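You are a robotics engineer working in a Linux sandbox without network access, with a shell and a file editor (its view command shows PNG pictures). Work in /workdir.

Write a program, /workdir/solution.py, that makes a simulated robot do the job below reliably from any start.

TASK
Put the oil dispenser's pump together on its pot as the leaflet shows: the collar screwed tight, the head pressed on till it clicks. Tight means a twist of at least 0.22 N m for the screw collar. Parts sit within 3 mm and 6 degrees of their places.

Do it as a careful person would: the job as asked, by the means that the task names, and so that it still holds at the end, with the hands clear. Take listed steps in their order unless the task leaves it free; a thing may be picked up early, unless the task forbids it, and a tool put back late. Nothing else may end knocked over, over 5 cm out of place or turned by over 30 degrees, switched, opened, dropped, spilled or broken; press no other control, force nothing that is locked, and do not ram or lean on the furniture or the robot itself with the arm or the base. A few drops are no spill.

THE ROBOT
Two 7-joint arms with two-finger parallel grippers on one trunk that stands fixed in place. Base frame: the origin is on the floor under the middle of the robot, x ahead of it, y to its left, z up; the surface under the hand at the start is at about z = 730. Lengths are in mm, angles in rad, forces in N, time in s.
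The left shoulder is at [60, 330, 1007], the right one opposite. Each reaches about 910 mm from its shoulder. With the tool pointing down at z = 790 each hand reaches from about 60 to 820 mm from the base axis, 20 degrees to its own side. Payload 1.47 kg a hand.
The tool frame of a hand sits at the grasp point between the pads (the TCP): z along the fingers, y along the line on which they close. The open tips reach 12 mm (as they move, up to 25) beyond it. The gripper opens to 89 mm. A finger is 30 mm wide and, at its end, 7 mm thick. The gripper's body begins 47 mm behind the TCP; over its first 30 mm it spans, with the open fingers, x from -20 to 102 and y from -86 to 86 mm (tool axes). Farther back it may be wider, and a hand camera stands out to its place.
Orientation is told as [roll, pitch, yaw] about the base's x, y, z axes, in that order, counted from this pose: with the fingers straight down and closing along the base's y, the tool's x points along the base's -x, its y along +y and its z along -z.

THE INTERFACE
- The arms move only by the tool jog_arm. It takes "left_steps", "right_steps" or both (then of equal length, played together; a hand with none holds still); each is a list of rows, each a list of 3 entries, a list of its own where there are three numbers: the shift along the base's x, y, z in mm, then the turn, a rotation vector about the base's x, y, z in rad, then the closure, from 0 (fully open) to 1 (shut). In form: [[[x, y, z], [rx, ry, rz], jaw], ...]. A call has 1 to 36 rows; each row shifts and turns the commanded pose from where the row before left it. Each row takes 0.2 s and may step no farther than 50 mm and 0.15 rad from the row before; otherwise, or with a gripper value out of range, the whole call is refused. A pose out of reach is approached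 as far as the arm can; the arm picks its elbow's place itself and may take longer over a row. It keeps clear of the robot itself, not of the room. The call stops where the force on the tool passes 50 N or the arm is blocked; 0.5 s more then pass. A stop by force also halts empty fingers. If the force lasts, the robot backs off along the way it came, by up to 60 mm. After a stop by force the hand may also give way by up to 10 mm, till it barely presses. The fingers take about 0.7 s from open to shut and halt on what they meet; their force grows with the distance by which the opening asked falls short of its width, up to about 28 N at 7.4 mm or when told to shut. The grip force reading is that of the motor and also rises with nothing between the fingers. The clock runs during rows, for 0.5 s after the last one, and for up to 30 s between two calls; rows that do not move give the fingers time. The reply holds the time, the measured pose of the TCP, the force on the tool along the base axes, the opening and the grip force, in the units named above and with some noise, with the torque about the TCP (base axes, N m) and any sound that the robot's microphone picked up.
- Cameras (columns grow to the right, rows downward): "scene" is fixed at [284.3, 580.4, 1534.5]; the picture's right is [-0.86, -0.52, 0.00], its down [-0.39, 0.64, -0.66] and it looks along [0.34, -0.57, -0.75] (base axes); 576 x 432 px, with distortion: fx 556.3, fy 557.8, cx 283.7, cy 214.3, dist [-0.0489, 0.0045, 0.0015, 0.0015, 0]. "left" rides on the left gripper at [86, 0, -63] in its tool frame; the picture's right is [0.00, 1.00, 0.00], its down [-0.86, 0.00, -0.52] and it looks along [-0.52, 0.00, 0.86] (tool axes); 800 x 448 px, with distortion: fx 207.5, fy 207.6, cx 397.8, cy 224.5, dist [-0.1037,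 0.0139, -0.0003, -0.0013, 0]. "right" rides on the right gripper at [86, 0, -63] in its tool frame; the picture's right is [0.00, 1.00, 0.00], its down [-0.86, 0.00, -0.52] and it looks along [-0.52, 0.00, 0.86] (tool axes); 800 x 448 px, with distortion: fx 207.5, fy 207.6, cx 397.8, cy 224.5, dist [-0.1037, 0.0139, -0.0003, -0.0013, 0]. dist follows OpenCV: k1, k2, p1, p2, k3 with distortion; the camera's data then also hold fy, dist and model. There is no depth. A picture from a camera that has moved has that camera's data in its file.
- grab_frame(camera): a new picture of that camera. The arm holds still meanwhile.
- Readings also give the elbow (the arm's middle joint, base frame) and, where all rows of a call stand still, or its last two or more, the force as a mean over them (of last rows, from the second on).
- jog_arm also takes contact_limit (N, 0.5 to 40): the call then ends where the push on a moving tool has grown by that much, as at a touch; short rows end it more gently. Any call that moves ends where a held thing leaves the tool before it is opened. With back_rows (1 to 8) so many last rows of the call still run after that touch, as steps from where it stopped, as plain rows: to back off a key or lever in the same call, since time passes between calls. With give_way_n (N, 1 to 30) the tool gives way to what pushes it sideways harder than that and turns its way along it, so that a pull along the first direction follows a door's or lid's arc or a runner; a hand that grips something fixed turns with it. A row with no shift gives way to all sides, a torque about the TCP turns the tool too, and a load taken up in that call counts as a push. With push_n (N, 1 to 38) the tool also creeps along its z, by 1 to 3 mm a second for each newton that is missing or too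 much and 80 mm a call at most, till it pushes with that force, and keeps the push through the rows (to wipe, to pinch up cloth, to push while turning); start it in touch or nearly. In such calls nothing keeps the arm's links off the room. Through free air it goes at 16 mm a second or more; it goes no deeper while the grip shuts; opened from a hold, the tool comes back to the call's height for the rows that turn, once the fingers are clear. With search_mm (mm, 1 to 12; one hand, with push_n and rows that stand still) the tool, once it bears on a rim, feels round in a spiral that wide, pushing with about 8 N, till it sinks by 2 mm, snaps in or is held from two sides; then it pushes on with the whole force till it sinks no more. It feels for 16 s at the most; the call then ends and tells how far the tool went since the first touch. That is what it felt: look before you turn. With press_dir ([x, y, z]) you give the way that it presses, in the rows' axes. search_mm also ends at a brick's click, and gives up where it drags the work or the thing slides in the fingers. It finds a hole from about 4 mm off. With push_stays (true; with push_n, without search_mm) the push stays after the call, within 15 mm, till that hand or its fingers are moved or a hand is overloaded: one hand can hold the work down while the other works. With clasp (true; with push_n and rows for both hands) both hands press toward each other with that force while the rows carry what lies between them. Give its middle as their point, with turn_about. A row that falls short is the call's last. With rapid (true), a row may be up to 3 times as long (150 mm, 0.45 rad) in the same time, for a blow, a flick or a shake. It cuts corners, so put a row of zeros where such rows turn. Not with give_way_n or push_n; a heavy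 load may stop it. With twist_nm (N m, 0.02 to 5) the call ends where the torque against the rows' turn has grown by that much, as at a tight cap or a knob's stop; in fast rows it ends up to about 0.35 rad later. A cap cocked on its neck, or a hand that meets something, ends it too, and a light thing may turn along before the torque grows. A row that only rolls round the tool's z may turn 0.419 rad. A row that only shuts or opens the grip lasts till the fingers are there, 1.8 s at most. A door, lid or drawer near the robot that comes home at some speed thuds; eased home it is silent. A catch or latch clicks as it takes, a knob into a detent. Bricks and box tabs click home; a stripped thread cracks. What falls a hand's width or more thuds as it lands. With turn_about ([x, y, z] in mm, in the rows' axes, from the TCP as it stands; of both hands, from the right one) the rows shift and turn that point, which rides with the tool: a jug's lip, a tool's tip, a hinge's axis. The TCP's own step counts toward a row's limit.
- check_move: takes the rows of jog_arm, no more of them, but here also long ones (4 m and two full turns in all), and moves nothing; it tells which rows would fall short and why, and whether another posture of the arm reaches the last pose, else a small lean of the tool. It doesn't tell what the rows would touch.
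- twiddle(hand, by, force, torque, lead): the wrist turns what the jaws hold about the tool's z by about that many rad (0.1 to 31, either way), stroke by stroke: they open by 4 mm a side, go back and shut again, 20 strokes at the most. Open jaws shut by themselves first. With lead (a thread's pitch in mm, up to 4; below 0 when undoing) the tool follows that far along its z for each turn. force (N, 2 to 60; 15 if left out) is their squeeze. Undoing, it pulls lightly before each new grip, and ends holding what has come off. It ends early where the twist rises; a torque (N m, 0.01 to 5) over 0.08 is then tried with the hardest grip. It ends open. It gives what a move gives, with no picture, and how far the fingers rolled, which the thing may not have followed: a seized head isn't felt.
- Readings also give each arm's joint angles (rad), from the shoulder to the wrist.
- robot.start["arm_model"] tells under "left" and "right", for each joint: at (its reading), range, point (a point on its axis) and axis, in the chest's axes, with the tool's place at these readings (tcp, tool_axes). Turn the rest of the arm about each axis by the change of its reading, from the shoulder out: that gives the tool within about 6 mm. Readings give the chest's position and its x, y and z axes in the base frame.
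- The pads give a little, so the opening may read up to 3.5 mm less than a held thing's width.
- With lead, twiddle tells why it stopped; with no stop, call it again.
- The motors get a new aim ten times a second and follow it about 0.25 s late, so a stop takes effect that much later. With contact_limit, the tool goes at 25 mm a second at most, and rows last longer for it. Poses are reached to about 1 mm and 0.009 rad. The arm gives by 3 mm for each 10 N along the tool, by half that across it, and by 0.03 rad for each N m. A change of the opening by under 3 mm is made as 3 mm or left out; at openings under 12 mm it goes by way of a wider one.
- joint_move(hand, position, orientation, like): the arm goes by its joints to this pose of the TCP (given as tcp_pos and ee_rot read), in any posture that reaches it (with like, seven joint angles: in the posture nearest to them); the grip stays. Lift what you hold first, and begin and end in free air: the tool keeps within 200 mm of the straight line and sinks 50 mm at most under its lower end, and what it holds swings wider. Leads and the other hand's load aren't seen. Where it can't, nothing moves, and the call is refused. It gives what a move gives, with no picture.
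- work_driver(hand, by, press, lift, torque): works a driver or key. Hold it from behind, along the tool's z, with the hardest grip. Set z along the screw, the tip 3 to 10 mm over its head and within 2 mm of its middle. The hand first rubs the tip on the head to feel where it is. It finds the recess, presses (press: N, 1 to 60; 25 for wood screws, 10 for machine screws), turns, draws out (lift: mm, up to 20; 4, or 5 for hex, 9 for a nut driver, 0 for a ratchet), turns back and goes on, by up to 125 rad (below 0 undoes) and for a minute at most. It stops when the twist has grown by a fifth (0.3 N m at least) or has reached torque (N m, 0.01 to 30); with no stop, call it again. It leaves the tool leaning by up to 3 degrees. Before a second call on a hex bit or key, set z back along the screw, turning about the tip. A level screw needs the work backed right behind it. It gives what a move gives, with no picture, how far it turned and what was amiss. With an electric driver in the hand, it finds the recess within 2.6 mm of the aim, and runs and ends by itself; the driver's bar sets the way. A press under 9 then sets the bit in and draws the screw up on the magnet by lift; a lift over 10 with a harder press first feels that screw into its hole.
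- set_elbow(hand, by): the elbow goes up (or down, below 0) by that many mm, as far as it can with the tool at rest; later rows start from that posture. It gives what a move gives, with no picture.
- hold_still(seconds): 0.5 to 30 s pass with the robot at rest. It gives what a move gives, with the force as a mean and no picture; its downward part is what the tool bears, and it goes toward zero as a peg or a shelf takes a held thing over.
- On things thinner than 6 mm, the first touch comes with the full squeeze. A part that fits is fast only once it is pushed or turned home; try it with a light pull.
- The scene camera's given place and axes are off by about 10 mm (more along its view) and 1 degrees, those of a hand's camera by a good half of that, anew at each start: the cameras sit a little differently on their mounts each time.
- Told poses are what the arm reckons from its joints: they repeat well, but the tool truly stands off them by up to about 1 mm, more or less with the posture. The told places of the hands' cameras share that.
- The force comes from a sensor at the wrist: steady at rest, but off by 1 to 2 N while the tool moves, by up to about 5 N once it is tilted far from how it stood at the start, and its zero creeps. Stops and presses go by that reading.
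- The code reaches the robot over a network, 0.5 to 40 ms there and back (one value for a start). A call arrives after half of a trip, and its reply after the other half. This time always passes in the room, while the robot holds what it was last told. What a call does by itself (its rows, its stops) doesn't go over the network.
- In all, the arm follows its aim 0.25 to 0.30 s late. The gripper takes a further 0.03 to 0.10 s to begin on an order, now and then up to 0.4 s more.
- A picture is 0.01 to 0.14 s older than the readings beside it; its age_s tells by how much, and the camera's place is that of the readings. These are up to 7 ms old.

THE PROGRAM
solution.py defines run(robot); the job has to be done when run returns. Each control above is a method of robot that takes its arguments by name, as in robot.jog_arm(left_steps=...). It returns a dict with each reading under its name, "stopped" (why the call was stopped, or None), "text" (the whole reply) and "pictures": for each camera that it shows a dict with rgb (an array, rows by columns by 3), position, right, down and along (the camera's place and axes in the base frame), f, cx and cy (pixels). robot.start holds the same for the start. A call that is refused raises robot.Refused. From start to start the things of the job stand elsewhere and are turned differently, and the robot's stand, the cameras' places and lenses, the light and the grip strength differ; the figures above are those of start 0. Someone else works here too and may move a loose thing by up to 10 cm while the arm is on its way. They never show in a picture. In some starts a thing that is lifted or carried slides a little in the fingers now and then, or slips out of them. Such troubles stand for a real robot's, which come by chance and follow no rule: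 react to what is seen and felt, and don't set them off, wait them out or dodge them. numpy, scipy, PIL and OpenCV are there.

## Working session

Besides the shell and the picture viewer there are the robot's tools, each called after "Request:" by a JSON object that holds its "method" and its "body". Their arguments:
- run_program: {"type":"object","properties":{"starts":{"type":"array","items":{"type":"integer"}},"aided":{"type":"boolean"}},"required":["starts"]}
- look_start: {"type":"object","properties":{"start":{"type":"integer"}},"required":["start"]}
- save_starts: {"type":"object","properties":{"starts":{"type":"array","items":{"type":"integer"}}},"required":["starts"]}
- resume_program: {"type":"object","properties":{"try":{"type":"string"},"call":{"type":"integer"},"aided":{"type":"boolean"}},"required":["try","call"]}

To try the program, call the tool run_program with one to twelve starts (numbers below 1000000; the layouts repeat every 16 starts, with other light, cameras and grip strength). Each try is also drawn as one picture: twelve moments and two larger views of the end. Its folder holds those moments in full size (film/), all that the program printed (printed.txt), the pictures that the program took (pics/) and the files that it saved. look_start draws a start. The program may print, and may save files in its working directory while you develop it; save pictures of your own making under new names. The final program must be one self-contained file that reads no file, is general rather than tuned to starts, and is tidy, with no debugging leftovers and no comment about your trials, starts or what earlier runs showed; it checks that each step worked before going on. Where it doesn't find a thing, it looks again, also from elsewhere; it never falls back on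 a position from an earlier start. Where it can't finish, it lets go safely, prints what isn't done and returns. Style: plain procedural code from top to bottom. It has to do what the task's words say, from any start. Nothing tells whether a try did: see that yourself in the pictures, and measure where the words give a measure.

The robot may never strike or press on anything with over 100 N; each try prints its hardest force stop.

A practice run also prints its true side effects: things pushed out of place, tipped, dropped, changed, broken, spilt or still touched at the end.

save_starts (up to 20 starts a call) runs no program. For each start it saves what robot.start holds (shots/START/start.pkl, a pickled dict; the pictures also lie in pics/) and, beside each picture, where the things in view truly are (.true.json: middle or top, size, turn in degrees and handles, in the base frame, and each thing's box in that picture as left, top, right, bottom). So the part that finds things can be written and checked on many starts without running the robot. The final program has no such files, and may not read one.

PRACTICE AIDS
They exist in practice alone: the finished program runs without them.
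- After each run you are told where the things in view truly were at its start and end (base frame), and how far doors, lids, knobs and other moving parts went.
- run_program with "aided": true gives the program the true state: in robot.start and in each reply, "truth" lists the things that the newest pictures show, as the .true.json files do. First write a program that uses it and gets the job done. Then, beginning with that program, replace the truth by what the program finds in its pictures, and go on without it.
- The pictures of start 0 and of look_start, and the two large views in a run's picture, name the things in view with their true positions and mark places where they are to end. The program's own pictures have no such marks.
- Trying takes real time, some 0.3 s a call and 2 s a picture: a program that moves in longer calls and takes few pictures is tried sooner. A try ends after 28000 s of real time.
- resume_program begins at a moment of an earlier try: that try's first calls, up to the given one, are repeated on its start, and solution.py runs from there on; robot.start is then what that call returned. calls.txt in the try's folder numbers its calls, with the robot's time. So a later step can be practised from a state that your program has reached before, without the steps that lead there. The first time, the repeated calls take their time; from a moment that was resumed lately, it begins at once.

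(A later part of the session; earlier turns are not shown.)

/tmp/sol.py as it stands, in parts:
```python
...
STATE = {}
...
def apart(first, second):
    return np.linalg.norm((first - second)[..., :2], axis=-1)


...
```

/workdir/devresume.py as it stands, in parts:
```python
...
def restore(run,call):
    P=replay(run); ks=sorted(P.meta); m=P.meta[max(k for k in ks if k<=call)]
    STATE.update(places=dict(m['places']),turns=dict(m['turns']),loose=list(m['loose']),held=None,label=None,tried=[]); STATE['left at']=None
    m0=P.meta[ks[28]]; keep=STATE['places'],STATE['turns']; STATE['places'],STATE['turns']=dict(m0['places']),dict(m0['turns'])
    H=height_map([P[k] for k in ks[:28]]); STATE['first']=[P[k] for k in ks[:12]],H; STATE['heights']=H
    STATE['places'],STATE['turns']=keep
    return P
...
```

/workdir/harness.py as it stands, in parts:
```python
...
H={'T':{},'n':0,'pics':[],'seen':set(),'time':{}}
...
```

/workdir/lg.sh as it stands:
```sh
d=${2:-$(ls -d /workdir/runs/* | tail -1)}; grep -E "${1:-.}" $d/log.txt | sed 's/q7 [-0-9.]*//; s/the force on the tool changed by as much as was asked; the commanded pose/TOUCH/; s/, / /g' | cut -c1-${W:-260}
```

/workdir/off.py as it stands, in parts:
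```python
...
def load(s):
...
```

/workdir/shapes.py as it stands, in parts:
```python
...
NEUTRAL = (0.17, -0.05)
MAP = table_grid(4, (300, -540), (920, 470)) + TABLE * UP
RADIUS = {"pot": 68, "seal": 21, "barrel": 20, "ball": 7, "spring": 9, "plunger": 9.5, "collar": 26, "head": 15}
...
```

```bash
cd /workdir && ls runs/032_start117/pics | head -8; python - <<'E'
import glob,json,os,numpy as np
d='runs/032_start117'
fs=sorted(glob.glob(d+'/pics/*.json'),key=lambda f:int(os.path.basename(f).split('_')[0]))
print(open(fs[5]).read()[:700])
calls=[l.split() for l in open(d+'/calls.txt')]
g=[c for c in calls if c[3]=='grab_frame']
k=0
out=[]
for f in fs:
    j=json.load(open(f)); n=os.path.basename(f)[:-5]
    if n.startswith('000'): continue
    out.append('%s #%s t%s %s'%(n,g[k][0],g[k][1][:-2],np.round(j['position']).astype(int).tolist())); k+=1
for i in range(26,150,4): print(' | '.join(out[i:i+4]))
E
```

```text
000_left.json
000_left.png
000_right.json
000_right.png
000_scene.json
000_scene.png
006_left.json
006_left.png
{"position": [574.6, 282.6, 1007.5], "right": [-0.1997, 0.9798, -0.0041], "down": [0.8396, 0.1733, 0.5148], "along": [0.5052, 0.0995, -0.8573], "f": 207.5, "cx": 397.8, "cy": 224.5, "fy": 207.6, "dist": [-0.1037, 0.0139, -0.0003, -0.0013, 0], "model": "radial", "age_s": 0.119}
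083_left #70 t87 [666, 66, 963] | 086_left #72 t89 [614, 48, 1043] | 097_right #81 t124 [426, -41, 954] | 102_right #85 t129 [455, 96, 953]
107_right #89 t133 [441, 28, 1022] | 109_right #91 t140 [439, 28, 888] | 112_right #93 t142 [440, 28, 843] | 122_right #102 t152 [440, 28, 823]
129_left #108 t162 [314, 286, 1008] | 131_left #110 t164 [445, 285, 1008] | 133_left #112 t166 [574, 282, 1008] | 135_left #114 t168 [572, 99, 1008]
138_left #116 t170 [442, 100, 1008] | 140_left #118 t172 [313, 100, 1008] | 146_right #123 t179 [314, -286, 1008] | 148_right #125 t181 [446, -284, 1007]
150_right #127 t182 [575, -283, 1007] | 152_right #129 t185 [573, -98, 1008] | 154_right #131 t186 [443, -100, 1008] | 156_right #133 t188 [314, -100, 1008]
162_right #138 t202 [414, -54, 888] | 167_right #142 t208 [491, 53, 917] | 171_right #146 t213 [624, 44, 937] | 177_right #151 t219 [686, -74, 937]
182_right #156 t225 [618, -188, 917] | 188_right #161 t232 [485, -190, 888] | 192_right #165 t237 [549, -70, 937] | 214_left #184 t282 [443, -74, 782]
218_left #188 t287 [443, -74, 1019] | 228_left #197 t314 [314, 285, 1008] | 231_left #199 t316 [444, 283, 1008] | 233_left #201 t317 [574, 282, 1008]
235_left #203 t320 [573, 101, 1008] | 237_left #205 t321 [442, 99, 1007] | 239_left #207 t323 [314, 100, 1007] | 244_right #212 t330 [314, -285, 1008]
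246_right #214 t332 [445, -285, 1008] | 249_right #216 t334 [574, -283, 1007] | 251_right #218 t336 [574, -98, 1008] | 253_right #220 t338 [444, -101, 1007]
255_right #222 t340 [313, -100, 1007] | 262_left #228 t355 [400, 216, 888] | 266_left #232 t362 [510, 145, 888] | 270_left #236 t368 [631, 203, 887]
275_left #240 t374 [644, 334, 888] | 279_left #244 t380 [539, 415, 888] | 283_left #248 t386 [414, 367, 888] | 287_left #252 t391 [519, 281, 888]
298_left #262 t417 [531, 390, 772] | 303_left #266 t423 [531, 390, 1009] | 317_left #279 t459 [314, 286, 1008] | 319_left #281 t461 [445, 283, 1008]
321_left #283 t463 [574, 283, 1008] | 323_left #285 t465 [573, 99, 1008] | 326_left #287 t467 [443, 101, 1008] | 328_left #289 t468 [312, 99, 1006]
332_right #293 t474 [314, -285, 1007] | 334_right #295 t476 [445, -284, 1008] | 336_right #297 t478 [575, -282, 1007] | 338_right #299 t480 [573, -99, 1008]
340_right #301 t482 [444, -100, 1008] | 342_right #303 t483 [313, -99, 1008] | 349_left #309 t499 [397, 239, 887] | 353_left #313 t505 [513, 174, 888]
357_left #317 t511 [630, 240, 887] | 361_left #321 t517 [634, 374, 887] | 366_left #325 t523 [524, 446, 888] | 370_left #329 t529 [403, 390, 889]
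374_left #333 t535 [512, 310, 888] | 381_left #339 t552 [459, 215, 952] | 385_left #343 t557 [412, 333, 952] | 389_left #347 t560 [433, 279, 1022]
391_left #349 t567 [432, 280, 888] | 393_left #351 t570 [434, 280, 843] | 402_left #360 t579 [433, 279, 824] | 409_left #366 t589 [539, -54, 954]
411_left #368 t590 [542, 35, 953] | 413_left #370 t591 [553, -18, 952] | 416_left #373 t594 [532, -5, 1063] | 426_left #382 t622 [313, 285, 1006]
428_left #384 t623 [445, 284, 1009] | 430_left #386 t625 [574, 283, 1008] | 432_left #388 t627 [572, 99, 1008] | 434_left #390 t629 [443, 100, 1008]
436_left #392 t631 [312, 99, 1007] | 440_right #396 t637 [314, -285, 1008] | 442_right #398 t638 [446, -284, 1008] | 444_right #400 t640 [576, -282, 1008]
446_right #402 t642 [572, -98, 1008] | 448_right #404 t644 [444, -100, 1008] | 451_right #406 t646 [314, -100, 1007] | 459_left #414 t663 [430, 362, 887]
464_left #419 t670 [561, 340, 888] | 469_left #424 t677 [648, 440, 888] | 475_left #429 t683 [608, 566, 887] | 480_left #434 t690 [479, 599, 888]
485_left #439 t697 [384, 507, 887] | 489_left #443 t703 [515, 468, 898] | 497_left #450 t721 [508, 366, 953] | 501_left #454 t726 [424, 462, 952]
505_left #458 t730 [462, 419, 1022] | 507_left #460 t736 [462, 419, 888] | 509_left #462 t739 [461, 419, 843] | 515_left #468 t746 [462, 418, 824]
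521_left #474 t755 [314, 286, 1008] | 523_left #476 t757 [445, 284, 1008] | 526_left #478 t758 [574, 283, 1007] | 528_left #480 t761 [572, 98, 1007]
530_left #482 t762 [442, 100, 1008] | 532_left #484 t764 [313, 101, 1007] | 536_right #488 t770 [315, -285, 1007] | 538_right #490 t772 [445, -285, 1007]
540_right #492 t774 [576, -282, 1007] | 542_right #494 t776 [572, -99, 1008] | 544_right #496 t777 [444, -99, 1008] | 546_right #498 t779 [313, -99, 1008]
552_left #504 t794 [442, 280, 888] | 557_left #508 t800 [565, 229, 887] | 561_left #512 t806 [673, 307, 888] | 565_left #516 t812 [662, 440, 888]
570_left #521 t819 [544, 502, 888] | 575_left #526 t826 [430, 430, 888] | 579_left #530 t832 [548, 365, 888] | 586_left #536 t848 [508, 261, 953]
```

```bash
cd /workdir && cat > /tmp/mont2.py <<'E'
import sys,glob,os,numpy as np,cv2
from PIL import Image
d=glob.glob('/workdir/runs/'+sys.argv[1]+'*')[0]
ims=[]
for n in sys.argv[2:]:
    f=glob.glob(d+'/pics/%03d_*.png'%int(n))[0]
    im=np.array(Image.open(f))[::-1,::-1,:3].copy(); im=cv2.resize(im,(533,298),interpolation=cv2.INTER_AREA); cv2.putText(im,os.path.basename(f)[:-4],(5,18),0,.6,(255,255,0),1); ims.append(im)
while len(ims)%3: ims.append(ims[0]*0)
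Image.fromarray(np.vstack([np.hstack(ims[i:i+3]) for i in range(0,len(ims),3)])).save('/tmp/a.png')
E
python /tmp/mont2.py 032_start117 122 192 214 218 231 287 298 303 319 416 428 459
```

```text
(no output)
```

View /tmp/a.png

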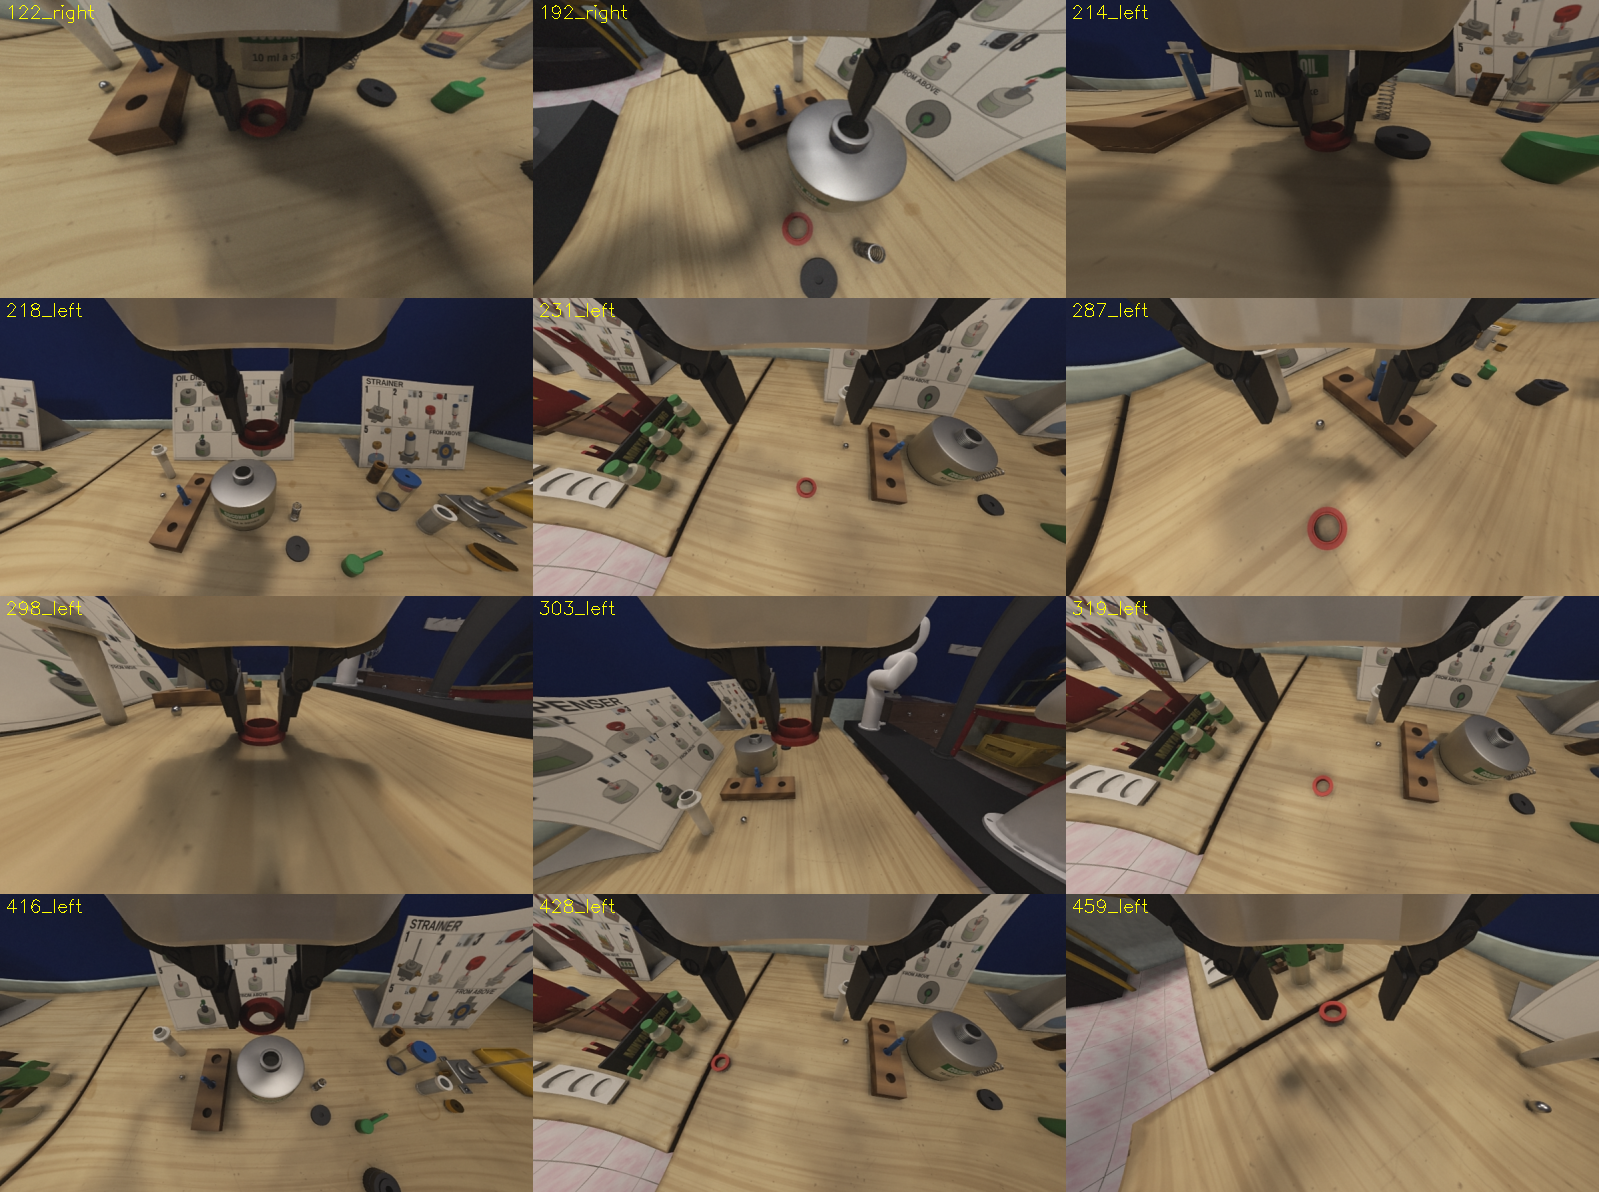

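```bash
cd /workdir && printf 'import sys; sys.path.insert(0,"/workdir")\nimport harness\ndef run(robot): harness.go(robot)\n' > solution.py; sed -n '262,280p' runs/032_start117/calls.txt | tr '\n' ';'; python /tmp/mont2.py 032_start117 393 402 409 413 515 489 579 552 526
```

```text
262 417.9 s grab_frame;263 420.0 s jog_arm;264 421.9 s jog_arm;265 423.1 s jog_arm;266 423.1 s grab_frame;267 433.8 s jog_arm;268 437.2 s jog_arm;269 439.9 s jog_arm;270 442.3 s jog_arm;271 445.7 s jog_arm;272 446.6 s jog_arm;273 447.8 s jog_arm;274 449.0 s jog_arm;275 451.4 s jog_arm;276 453.3 s jog_arm;277 458.3 s jog_arm;278 459.5 s jog_arm;279 459.5 s grab_frame;280 461.2 s jog_arm;
```

View /tmp/a.png

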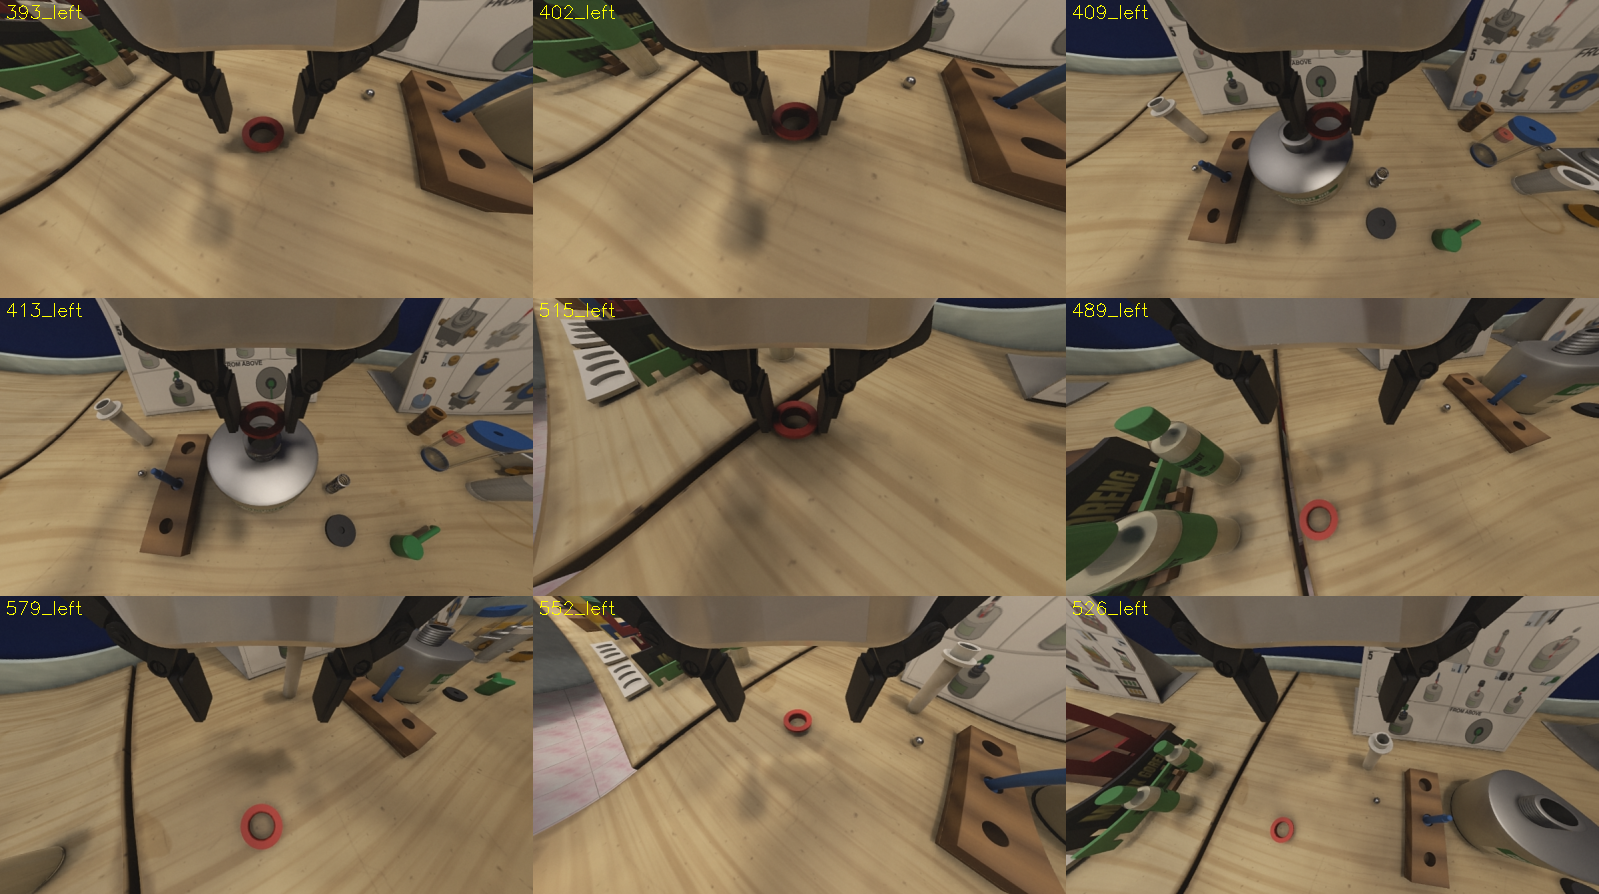

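Request:
{"method": "run_program", "body": {"starts": [117,121], "aided": true}}

```text
start 117: the program ran to its end; ended at 881 s after 558 calls; force stops 0; side effects: none; picture: runs/033_start117/film.png
truly, at the start (base frame, mm): dispenser pot middle [641.0, -18.0, 784.0], turned -85.0 degrees; neck seal middle [525.0, 10.0, 736.0], turned -164.0 degrees; pump barrel middle [707.0, 228.0, 785.0], turned -156.0 degrees; valve ball middle [635.0, 206.0, 737.0], turned 149.0 degrees; pump spring middle [609.0, -129.0, 755.0], turned 12.0 degrees; pump plunger middle [613.0, 116.0, 773.0], turned -91.0 degrees; screw collar middle [410.0, -222.0, 748.0], turned -166.0 degrees; pump head middle [523.0, -247.0, 743.0], turned 16.0 degrees; ball rest middle [546.0, -130.0, 734.0], turned 90.0 degrees; strainer cover middle [656.0, -380.0, 777.0], turned 90.0 degrees; new mesh middle [586.0, -430.0, 761.0], turned 90.0 degrees; drying block middle [613.0, 116.0, 743.0], turned -91.0 degrees
truly, at the end (base frame, mm): dispenser pot middle [642.0, -18.0, 784.0], turned -86.0 degrees; neck seal middle [642.0, -18.0, 836.0], turned -155.0 degrees; pump barrel middle [642.0, -18.0, 802.0], turned -174.0 degrees; pump plunger middle [642.0, -18.0, 863.0], turned -97.0 degrees; screw collar middle [642.0, -18.0, 844.0], turned -168.0 degrees; pump head middle [614.0, -20.0, 902.0], turned -85.0 degrees; thumb nut middle [536.0, -490.0, 738.0], turned 90.0 degrees; new mesh middle [586.0, -430.0, 761.0], turned 90.0 degrees; small coconut oil bottle middle [536.0, 587.0, 788.0], turned -90.0 degrees; strainer cover middle [656.0, -380.0, 777.0], turned 90.0 degrees; small coconut oil bottle middle [616.0, 587.0, 788.0], turned -70.0 degrees
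The pump is together.

start 121: the program ran to its end; ended at 1150 s after 733 calls; force stops 0; side effects: none; picture: runs/033_start121/film.png
truly, at the start (base frame, mm): dispenser pot middle [636.0, -83.0, 784.0], turned -93.0 degrees; neck seal middle [459.0, -134.0, 736.0], turned 154.0 degrees; pump barrel middle [577.0, 118.0, 785.0], turned -118.0 degrees; valve ball middle [735.0, -137.0, 737.0], turned 16.0 degrees; pump spring middle [639.0, -222.0, 755.0], turned 166.0 degrees; pump plunger middle [633.0, 33.0, 773.0], turned -90.0 degrees; screw collar middle [460.0, 31.0, 748.0], turned 93.0 degrees; pump head middle [787.0, -358.0, 743.0], turned 109.0 degrees; ball rest middle [546.0, -230.0, 734.0], turned 90.0 degrees; drying block middle [633.0, 33.0, 743.0], turned -90.0 degrees; small coconut oil bottle middle [456.0, 487.0, 788.0], turned -110.0 degrees; small coconut oil bottle middle [536.0, 487.0, 788.0], turned -90.0 degrees
truly, at the end (base frame, mm): dispenser pot middle [637.0, -83.0, 784.0], turned -93.0 degrees; pump plunger middle [637.0, -83.0, 863.0], turned -26.0 degrees; screw collar middle [637.0, -83.0, 844.0], turned 62.0 degrees; pump head middle [610.0, -82.0, 905.0], turned -92.0 degrees; small coconut oil bottle middle [456.0, 487.0, 788.0], turned -110.0 degrees; small coconut oil bottle middle [536.0, 487.0, 788.0], turned -90.0 degrees; small coconut oil bottle middle [616.0, 487.0, 788.0], turned -70.0 degrees; green price rail middle [556.0, 558.0, 756.0], turned 0.0 degrees; ball rest middle [546.0, -230.0, 734.0], turned 90.0 degrees; new mesh middle [586.0, -530.0, 761.0], turned 90.0 degrees; sign board middle [556.0, 600.0, 769.0], turned 0.0 degrees; thumb nut middle [536.0, -590.0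, 738.0], turned 90.0 degrees; strainer cover middle [656.0, -480.0, 777.0], turned 90.0 degrees; board holder middle [556.0, 600.0, 742.0], turned -90.0 degrees
The pump is together.
```

```bash
cd /workdir; cat > solution.py <<'E'
import numpy as np
def run(robot):
    s=robot.start
    print({k:s[k] for k in ('t','left_tcp_pos','left_ee_rot','left_joint angles','left_elbow','left_contact_force')})
    r=robot.grab_frame(camera='scene'); r=robot.grab_frame(camera='right')
    print([(t['name'],t['centre'],t['tilt']) for t in r['truth'] if 'bottle' in t['name']])
E
cat kin.py | head -40
```

```text
import numpy as np,pickle
from scipy.spatial.transform import Rotation as Rot
R0=np.diag([-1.,1,-1])
d=pickle.load(open('/workdir/shots/0/start.pkl','rb'))
def fk(m,q):
    R=np.eye(3);t=np.zeros(3);P=[];A=[]
    for i in range(7):
        p=R@np.array(m['point'][i])+t;a=R@np.array(m['axis'][i]);P.append(p);A.append(a)
        Q=Rot.from_rotvec(a*(q[i]-m['at'][i])).as_matrix()
        R=Q@R;t=Q@(t-p)+p
    return R@np.array(m['tcp'])+t,R@np.array(m['tool_axes']).T,np.array(P),np.array(A)
if __name__=='__main__':
    for h in('left','right'):
        m=d['arm_model'][h]
        p,R,P,A=fk(m,np.zeros(7));print(p.round(1),R.round(2));print(P.round(1));print(A.round(2))
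```

Request:
{"method": "resume_program", "body": {"try": "032_start117", "call": 271, "aided": true}}

```text
start 117: the program ran to its end; ended at 446 s after 2 calls; force stops 0; side effects: dp seal is still touched; picture: runs/034_start117/film.png
truly, at the start (base frame, mm): dispenser pot middle [641.0, -18.0, 784.0], turned -85.0 degrees; neck seal middle [525.0, 10.0, 736.0], turned -164.0 degrees; pump barrel middle [707.0, 228.0, 785.0], turned -156.0 degrees; valve ball middle [635.0, 206.0, 737.0], turned 149.0 degrees; pump spring middle [609.0, -129.0, 755.0], turned 12.0 degrees; pump plunger middle [613.0, 116.0, 773.0], turned -91.0 degrees; screw collar middle [410.0, -222.0, 748.0], turned -166.0 degrees; pump head middle [523.0, -247.0, 743.0], turned 16.0 degrees; ball rest middle [546.0, -130.0, 734.0], turned 90.0 degrees; strainer cover middle [656.0, -380.0, 777.0], turned 90.0 degrees; new mesh middle [586.0, -430.0, 761.0], turned 90.0 degrees; drying block middle [613.0, 116.0, 743.0], turned -91.0 degrees
truly, at the end (base frame, mm): dispenser pot middle [641.0, -18.0, 784.0], turned -85.0 degrees; neck seal middle [525.0, 286.0, 759.0], turned -17.0 degrees; pump barrel middle [707.0, 228.0, 785.0], turned -156.0 degrees; valve ball middle [635.0, 206.0, 737.0], turned 149.0 degrees; pump spring middle [609.0, -129.0, 755.0], turned 12.0 degrees; pump plunger middle [613.0, 116.0, 773.0], turned -91.0 degrees; screw collar middle [410.0, -222.0, 748.0], turned -166.0 degrees; pump head middle [523.0, -247.0, 743.0], turned 16.0 degrees; drying block middle [613.0, 116.0, 743.0], turned -91.0 degrees; small coconut oil bottle middle [536.0, 587.0, 788.0], turned -90.0 degrees; small coconut oil bottle middle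 [453.0, 589.0, 789.0], turned -110.0 degrees; small coconut oil bottle middle [616.0, 587.0, 788.0], turned -70.0 degrees; green price rail middle [556.0, 658.0, 756.0], turned 0.0 degrees; thumb nut middle [536.0, -490.0, 738.0], turned 90.0 degrees; board holder middle [556.0, 700.0, 742.0], turned -90.0 degrees; sign board middle [556.0, 700.0, 769.0], turned 0.0 degrees
{'t': 445.7, 'left_tcp_pos': [521.1, 312.5, 756.2], 'left_ee_rot': [0.002, 1.248, 1.719], 'left_joint angles': [-0.311, 0.756, -0.14, 1.986, 1.243, 1.459, -2.773], 'left_elbow': [285.0, 409.8, 1185.1], 'left_contact_force': [0.5, -0.4, 0.4]}
[('small coconut oil bottle', [536.0, 587.0, 788.0], 0), ('small coconut oil bottle', [453.0, 589.0, 789.0], 3), ('small coconut oil bottle', [616.0, 587.0, 788.0], 0)]
```

```bash
cd /workdir; cat > /tmp/pl.py <<'E'
import glob,json,os,sys,numpy as np
d=glob.glob('/workdir/runs/'+sys.argv[1]+'*')[0]
fs=sorted(glob.glob(d+'/pics/*.json'),key=lambda f:int(os.path.basename(f).split('_')[0]))
calls=[l.split() for l in open(d+'/calls.txt')]
g=[c for c in calls if c[3]=='grab_frame']
out=[]
for f,c in zip([f for f in fs if not os.path.basename(f).startswith('000')],g):
    j=json.load(open(f)); n=os.path.basename(f)[:-5]
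    if float(sys.argv[2])<=float(c[1])<=float(sys.argv[3]): out.append('%s #%s t%s %s'%(n,c[0],c[1][:-2],np.round(j['position']).astype(int).tolist()))
for i in range(0,len(out),4): print(' | '.join(out[i:i+4]))
E
python /tmp/pl.py 032_start121 780 960
```

```text
599_right #547 t846 [557, -24, 1008] | 601_right #549 t847 [545, -124, 1008] | 647_right #593 t913 [544, -222, 1008] | 650_right #596 t917 [707, -235, 1009]
652_right #598 t919 [779, -111, 1009] | 654_right #600 t921 [717, 36, 1008] | 656_right #602 t924 [579, 72, 1009] | 659_right #605 t927 [474, -52, 1009]
664_right #610 t935 [652, -284, 888] | 668_right #614 t940 [730, -232, 887] | 673_right #618 t946 [798, -310, 927] | 678_right #623 t952 [793, -442, 928]
683_right #628 t959 [719, -505, 956]
```

```bash
cd /workdir && python /tmp/pl.py 032_start121 959 1075
```

```text
683_right #628 t959 [719, -505, 956] | 688_right #633 t965 [644, -437, 958] | 692_right #637 t970 [646, -368, 918] | 708_left #652 t1009 [316, 286, 1007]
710_left #654 t1010 [447, 285, 1008] | 712_left #656 t1012 [576, 283, 1008] | 714_left #658 t1014 [574, 99, 1008] | 716_left #660 t1016 [444, 101, 1008]
718_left #662 t1018 [315, 100, 1008] | 724_right #668 t1026 [315, -287, 1007] | 726_right #670 t1028 [447, -284, 1008] | 728_right #672 t1030 [576, -282, 1006]
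730_right #674 t1032 [574, -100, 1007] | 732_right #676 t1034 [444, -100, 1008] | 734_right #678 t1036 [314, -101, 1008] | 737_right #681 t1040 [474, -52, 1033]
739_right #683 t1043 [578, 72, 1032] | 741_right #685 t1045 [710, 33, 1034] | 744_right #687 t1048 [772, -115, 1033] | 747_right #690 t1051 [706, -234, 1033]
750_right #693 t1054 [545, -222, 1032] | 758_left #701 t1071 [316, 286, 1008] | 760_left #703 t1072 [447, 285, 1008] | 762_left #705 t1074 [576, 283, 1007]
```

```bash
cd /workdir && python /tmp/mont2.py 032_start121 650 664 668 673 678 683 688 692 728; sed -n '637,652p' runs/032_start121/calls.txt | tr '\n' ';'; W=220 ./lg.sh "head" runs/033_start121 | head -20
```

```text
637 970.2 s grab_frame;638 976.0 s jog_arm;639 979.2 s jog_arm;640 982.1 s jog_arm;641 983.5 s jog_arm;642 990.6 s jog_arm;643 991.6 s jog_arm;644 995.1 s jog_arm;645 996.1 s jog_arm;646 997.5 s jog_arm;647 998.8 s jog_arm;648 1001.0 s jog_arm;649 1004.1 s jog_arm;650 1007.3 s jog_arm;651 1009.0 s jog_arm;652 1009.0 s grab_frame;#73 find head (([ 763. -370.  730.] 0.75) ([ 838. -163.  730.] 0.15))
#73 mapped head [ 761.06 -367.91  730.  ] | TRUE [ 761.47 -366.79  730.  ] yaw 109 tilt 0
#260 find head (([ 763. -370.  730.] 0.69))
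#260 mapped head [ 760.84 -367.91  730.  ] | TRUE [ 761.47 -366.79  730.  ] yaw 109 tilt 0
#536 plan head (-32.90 -21.22 right -5.92 0.17)
#568 plan head (-13.62 -7.69 right -5.92 0.09)
#568 rescue head (32.96 8.04 right [ 748.91 -361.02  759.63] 5.76 0.20 30) PUSH (-inf -inf) contact,fall,undone,station (19 1.40 0.00 12.00)
#584 gripped head [-7.86 -0.   31.33] 0.20 | r F[-0.1  0.2  0.6] T[-0.01 -0.01  0.01] op29.4 | TRUE [ 761.47 -366.79  730.  ] yaw 109 tilt 0 inhand err [ 0.02  0.75 -0.  ]
#596   MOVED pump head [786.0 -358.0 984.0] -> [491.0 -97.0 743.0] tilt 0
#631 find head (([ 463. -100.  730.] 0.82))
#631 blob head [ 464. -100.  752.] 0.82
#631 blob head [512. -96. 752.] 0.45
#631 blob head [456. -60. 780.] 0.10
#660 standing? head [463. -99. 730.] 0.76 | TRUE [463.07 -98.88 730.  ] yaw 94 tilt 0
#660 pose head 0.83 [462.95 -98.96 730.58] [-0.  0.  1.] [1.   0.07 0.  ] | TRUE [463.07 -98.88 730.  ] yaw 94 tilt 0
#660 plan head (14.92 62.35 right 0.10 0.00)
#674 measure head [463.63 -98.73 729.81] support 0.63 0.64 | TRUE [463.07 -98.88 730.  ] yaw 94 tilt 0
#676 measure head [463.5  -98.78 729.71] support 0.64 0.84 | TRUE [463.07 -98.88 730.  ] yaw 94 tilt 0
#678 measure head [463.35 -98.75 729.62] support 0.62 0.83 | TRUE [463.07 -98.88 730.  ] yaw 94 tilt 0
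#687 gripped head [ 0.33  0.   30.37] -0.00 | r F[-0.1  0.   0.5] T[ 0.   -0.02  0.  ] op30.1 | TRUE [464.1  -99.35 730.  ] yaw 95 tilt 0 inhand err [-0.68  0.13 -0.38]
```

View /tmp/a.png

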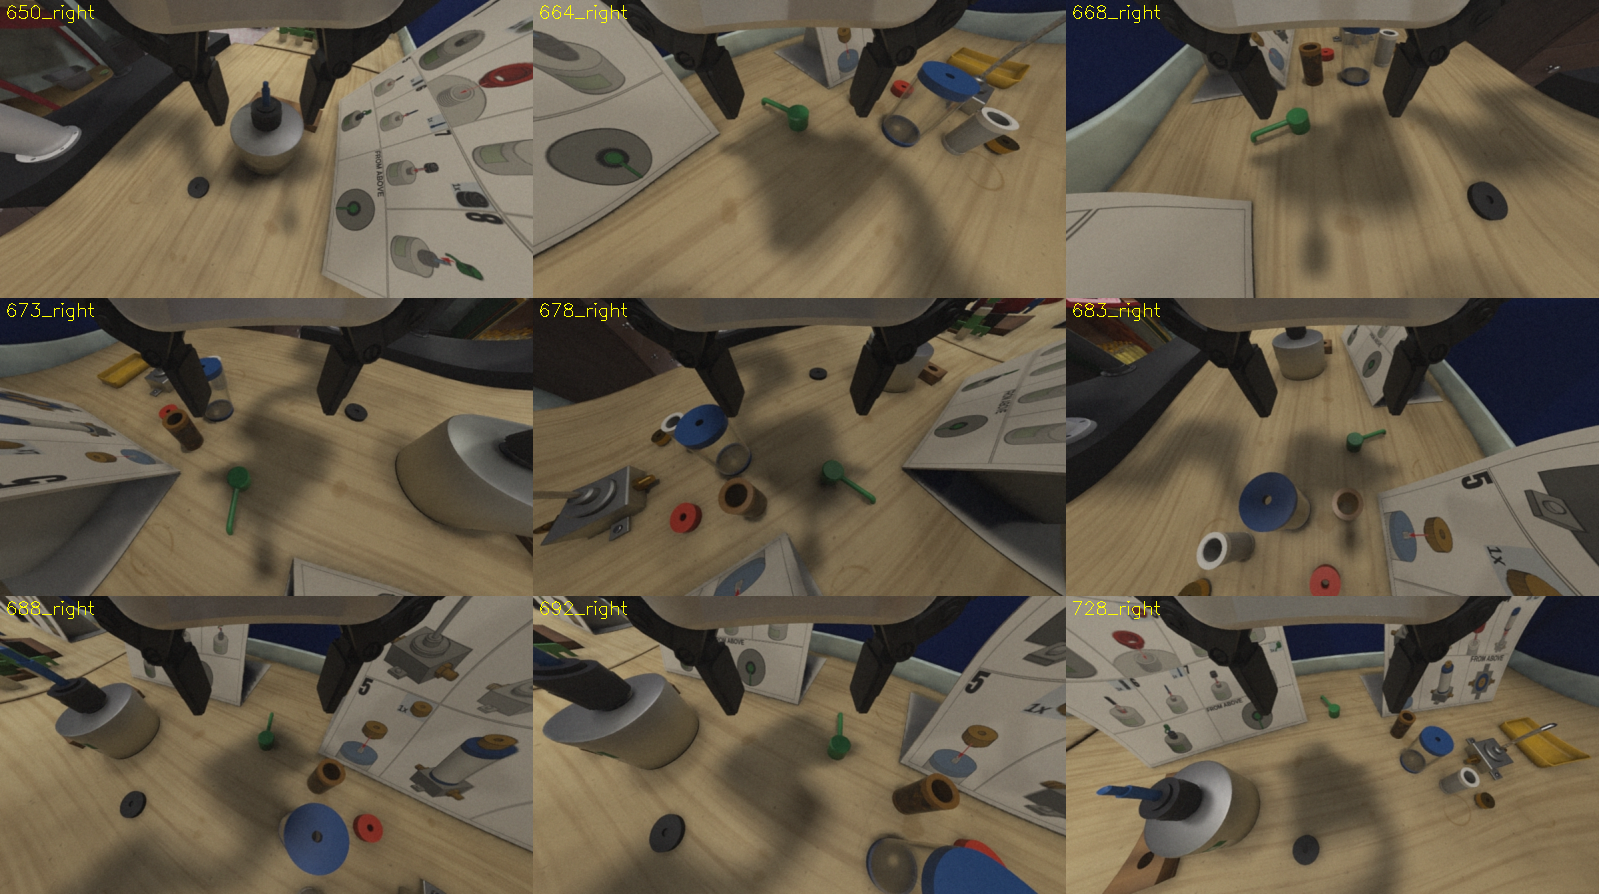

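```bash
cd /workdir && sed -i 's/MAP = table_grid(4, (300, -540), (920, 470))/MAP = table_grid(4, (300, -640), (920, 660))/' shapes.py && cat > /tmp/hm.py <<'E'
import sys; sys.path.insert(0,'/workdir')
from rp import *
import devresume, matplotlib
ims=[]
for r in sys.argv[1:]:
    P=devresume.restore(r,100); H=STATE['heights']
    im=cv2.applyColorMap(np.clip(H*1.7,0,255).astype(np.uint8),cv2.COLORMAP_TURBO)[::-1,::-1,::-1].copy(); im[H[::-1,::-1]==0]=255
    im=cv2.resize(im,None,fx=2.4,fy=2.4,interpolation=cv2.INTER_NEAREST)
    T=P.meta[max(P.meta)]['T']
    for n,t in T.items():
        c=t['centre']; 
        if 'bottle' in n or 'rail' in n: 
            cv2.circle(im,(int((660-c[1])*.6),int((920-c[0])*.6)),10,(0,0,0),1); print(r,n,c,t.get('size'),H[apart(MAP,np.array(c))<10].round().tolist()[:30:3])
    cv2.putText(im,r,(300,360),0,.6,(0,0,0),1); ims.append(im)
while len(ims)%2: ims.append(ims[0]*0)
Image.fromarray(np.vstack([np.hstack(ims[i:i+2]) for i in range(0,len(ims),2)])).save('/tmp/a.png')
E
sed -i 's/, matplotlib//' /tmp/hm.py; python /tmp/hm.py 033_start117 033_start121 029_start103 029_start106 029_start108 030_start114 2>&1 | tail -20
```

```text
033_start117 small coconut oil bottle [616.0, 587.0, 788.0] [38.0, 38.0, 116.0] [0.0, 0.0, 0.0, 0.0, 0.0, 0.0, 0.0]
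033_start117 green price rail [556.0, 658.0, 756.0] [226.0, 6.0, 28.0] [130.0, 130.0, 130.0]
033_start121 small coconut oil bottle [616.0, 487.0, 788.0] [38.0, 38.0, 116.0] [0.0, 0.0, 0.0, 0.0, 0.0, 0.0, 0.0]
033_start121 green price rail [556.0, 558.0, 756.0] [226.0, 6.0, 28.0] [130.0, 130.0, 130.0, 130.0, 130.0, 130.0]
029_start103 small coconut oil bottle [566.0, 487.0, 788.0] [38.0, 38.0, 116.0] [0.0, 0.0, 0.0, 0.0, 130.0, 0.0]
029_start103 green price rail [506.0, 558.0, 756.0] [226.0, 6.0, 28.0] [114.0, 106.0, 106.0, 114.0, 114.0, 130.0]
029_start106 small coconut oil bottle [616.0, 537.0, 788.0] [38.0, 38.0, 116.0] [0.0, 0.0, 0.0, 0.0, 0.0, 0.0, 0.0]
029_start106 green price rail [556.0, 608.0, 756.0] [226.0, 6.0, 28.0] [130.0, 130.0, 130.0, 130.0, 130.0, 130.0, 130.0]
029_start108 small coconut oil bottle [566.0, 587.0, 788.0] [38.0, 38.0, 116.0] [0.0, 0.0, 0.0, 0.0, 0.0, 0.0]
029_start108 green price rail [506.0, 658.0, 756.0] [226.0, 6.0, 28.0] [130.0, 130.0, 130.0]
030_start114 small coconut oil bottle [566.0, 637.0, 788.0] [38.0, 38.0, 116.0] [0.0, 0.0, 0.0, 0.0, 0.0, 0.0]
```

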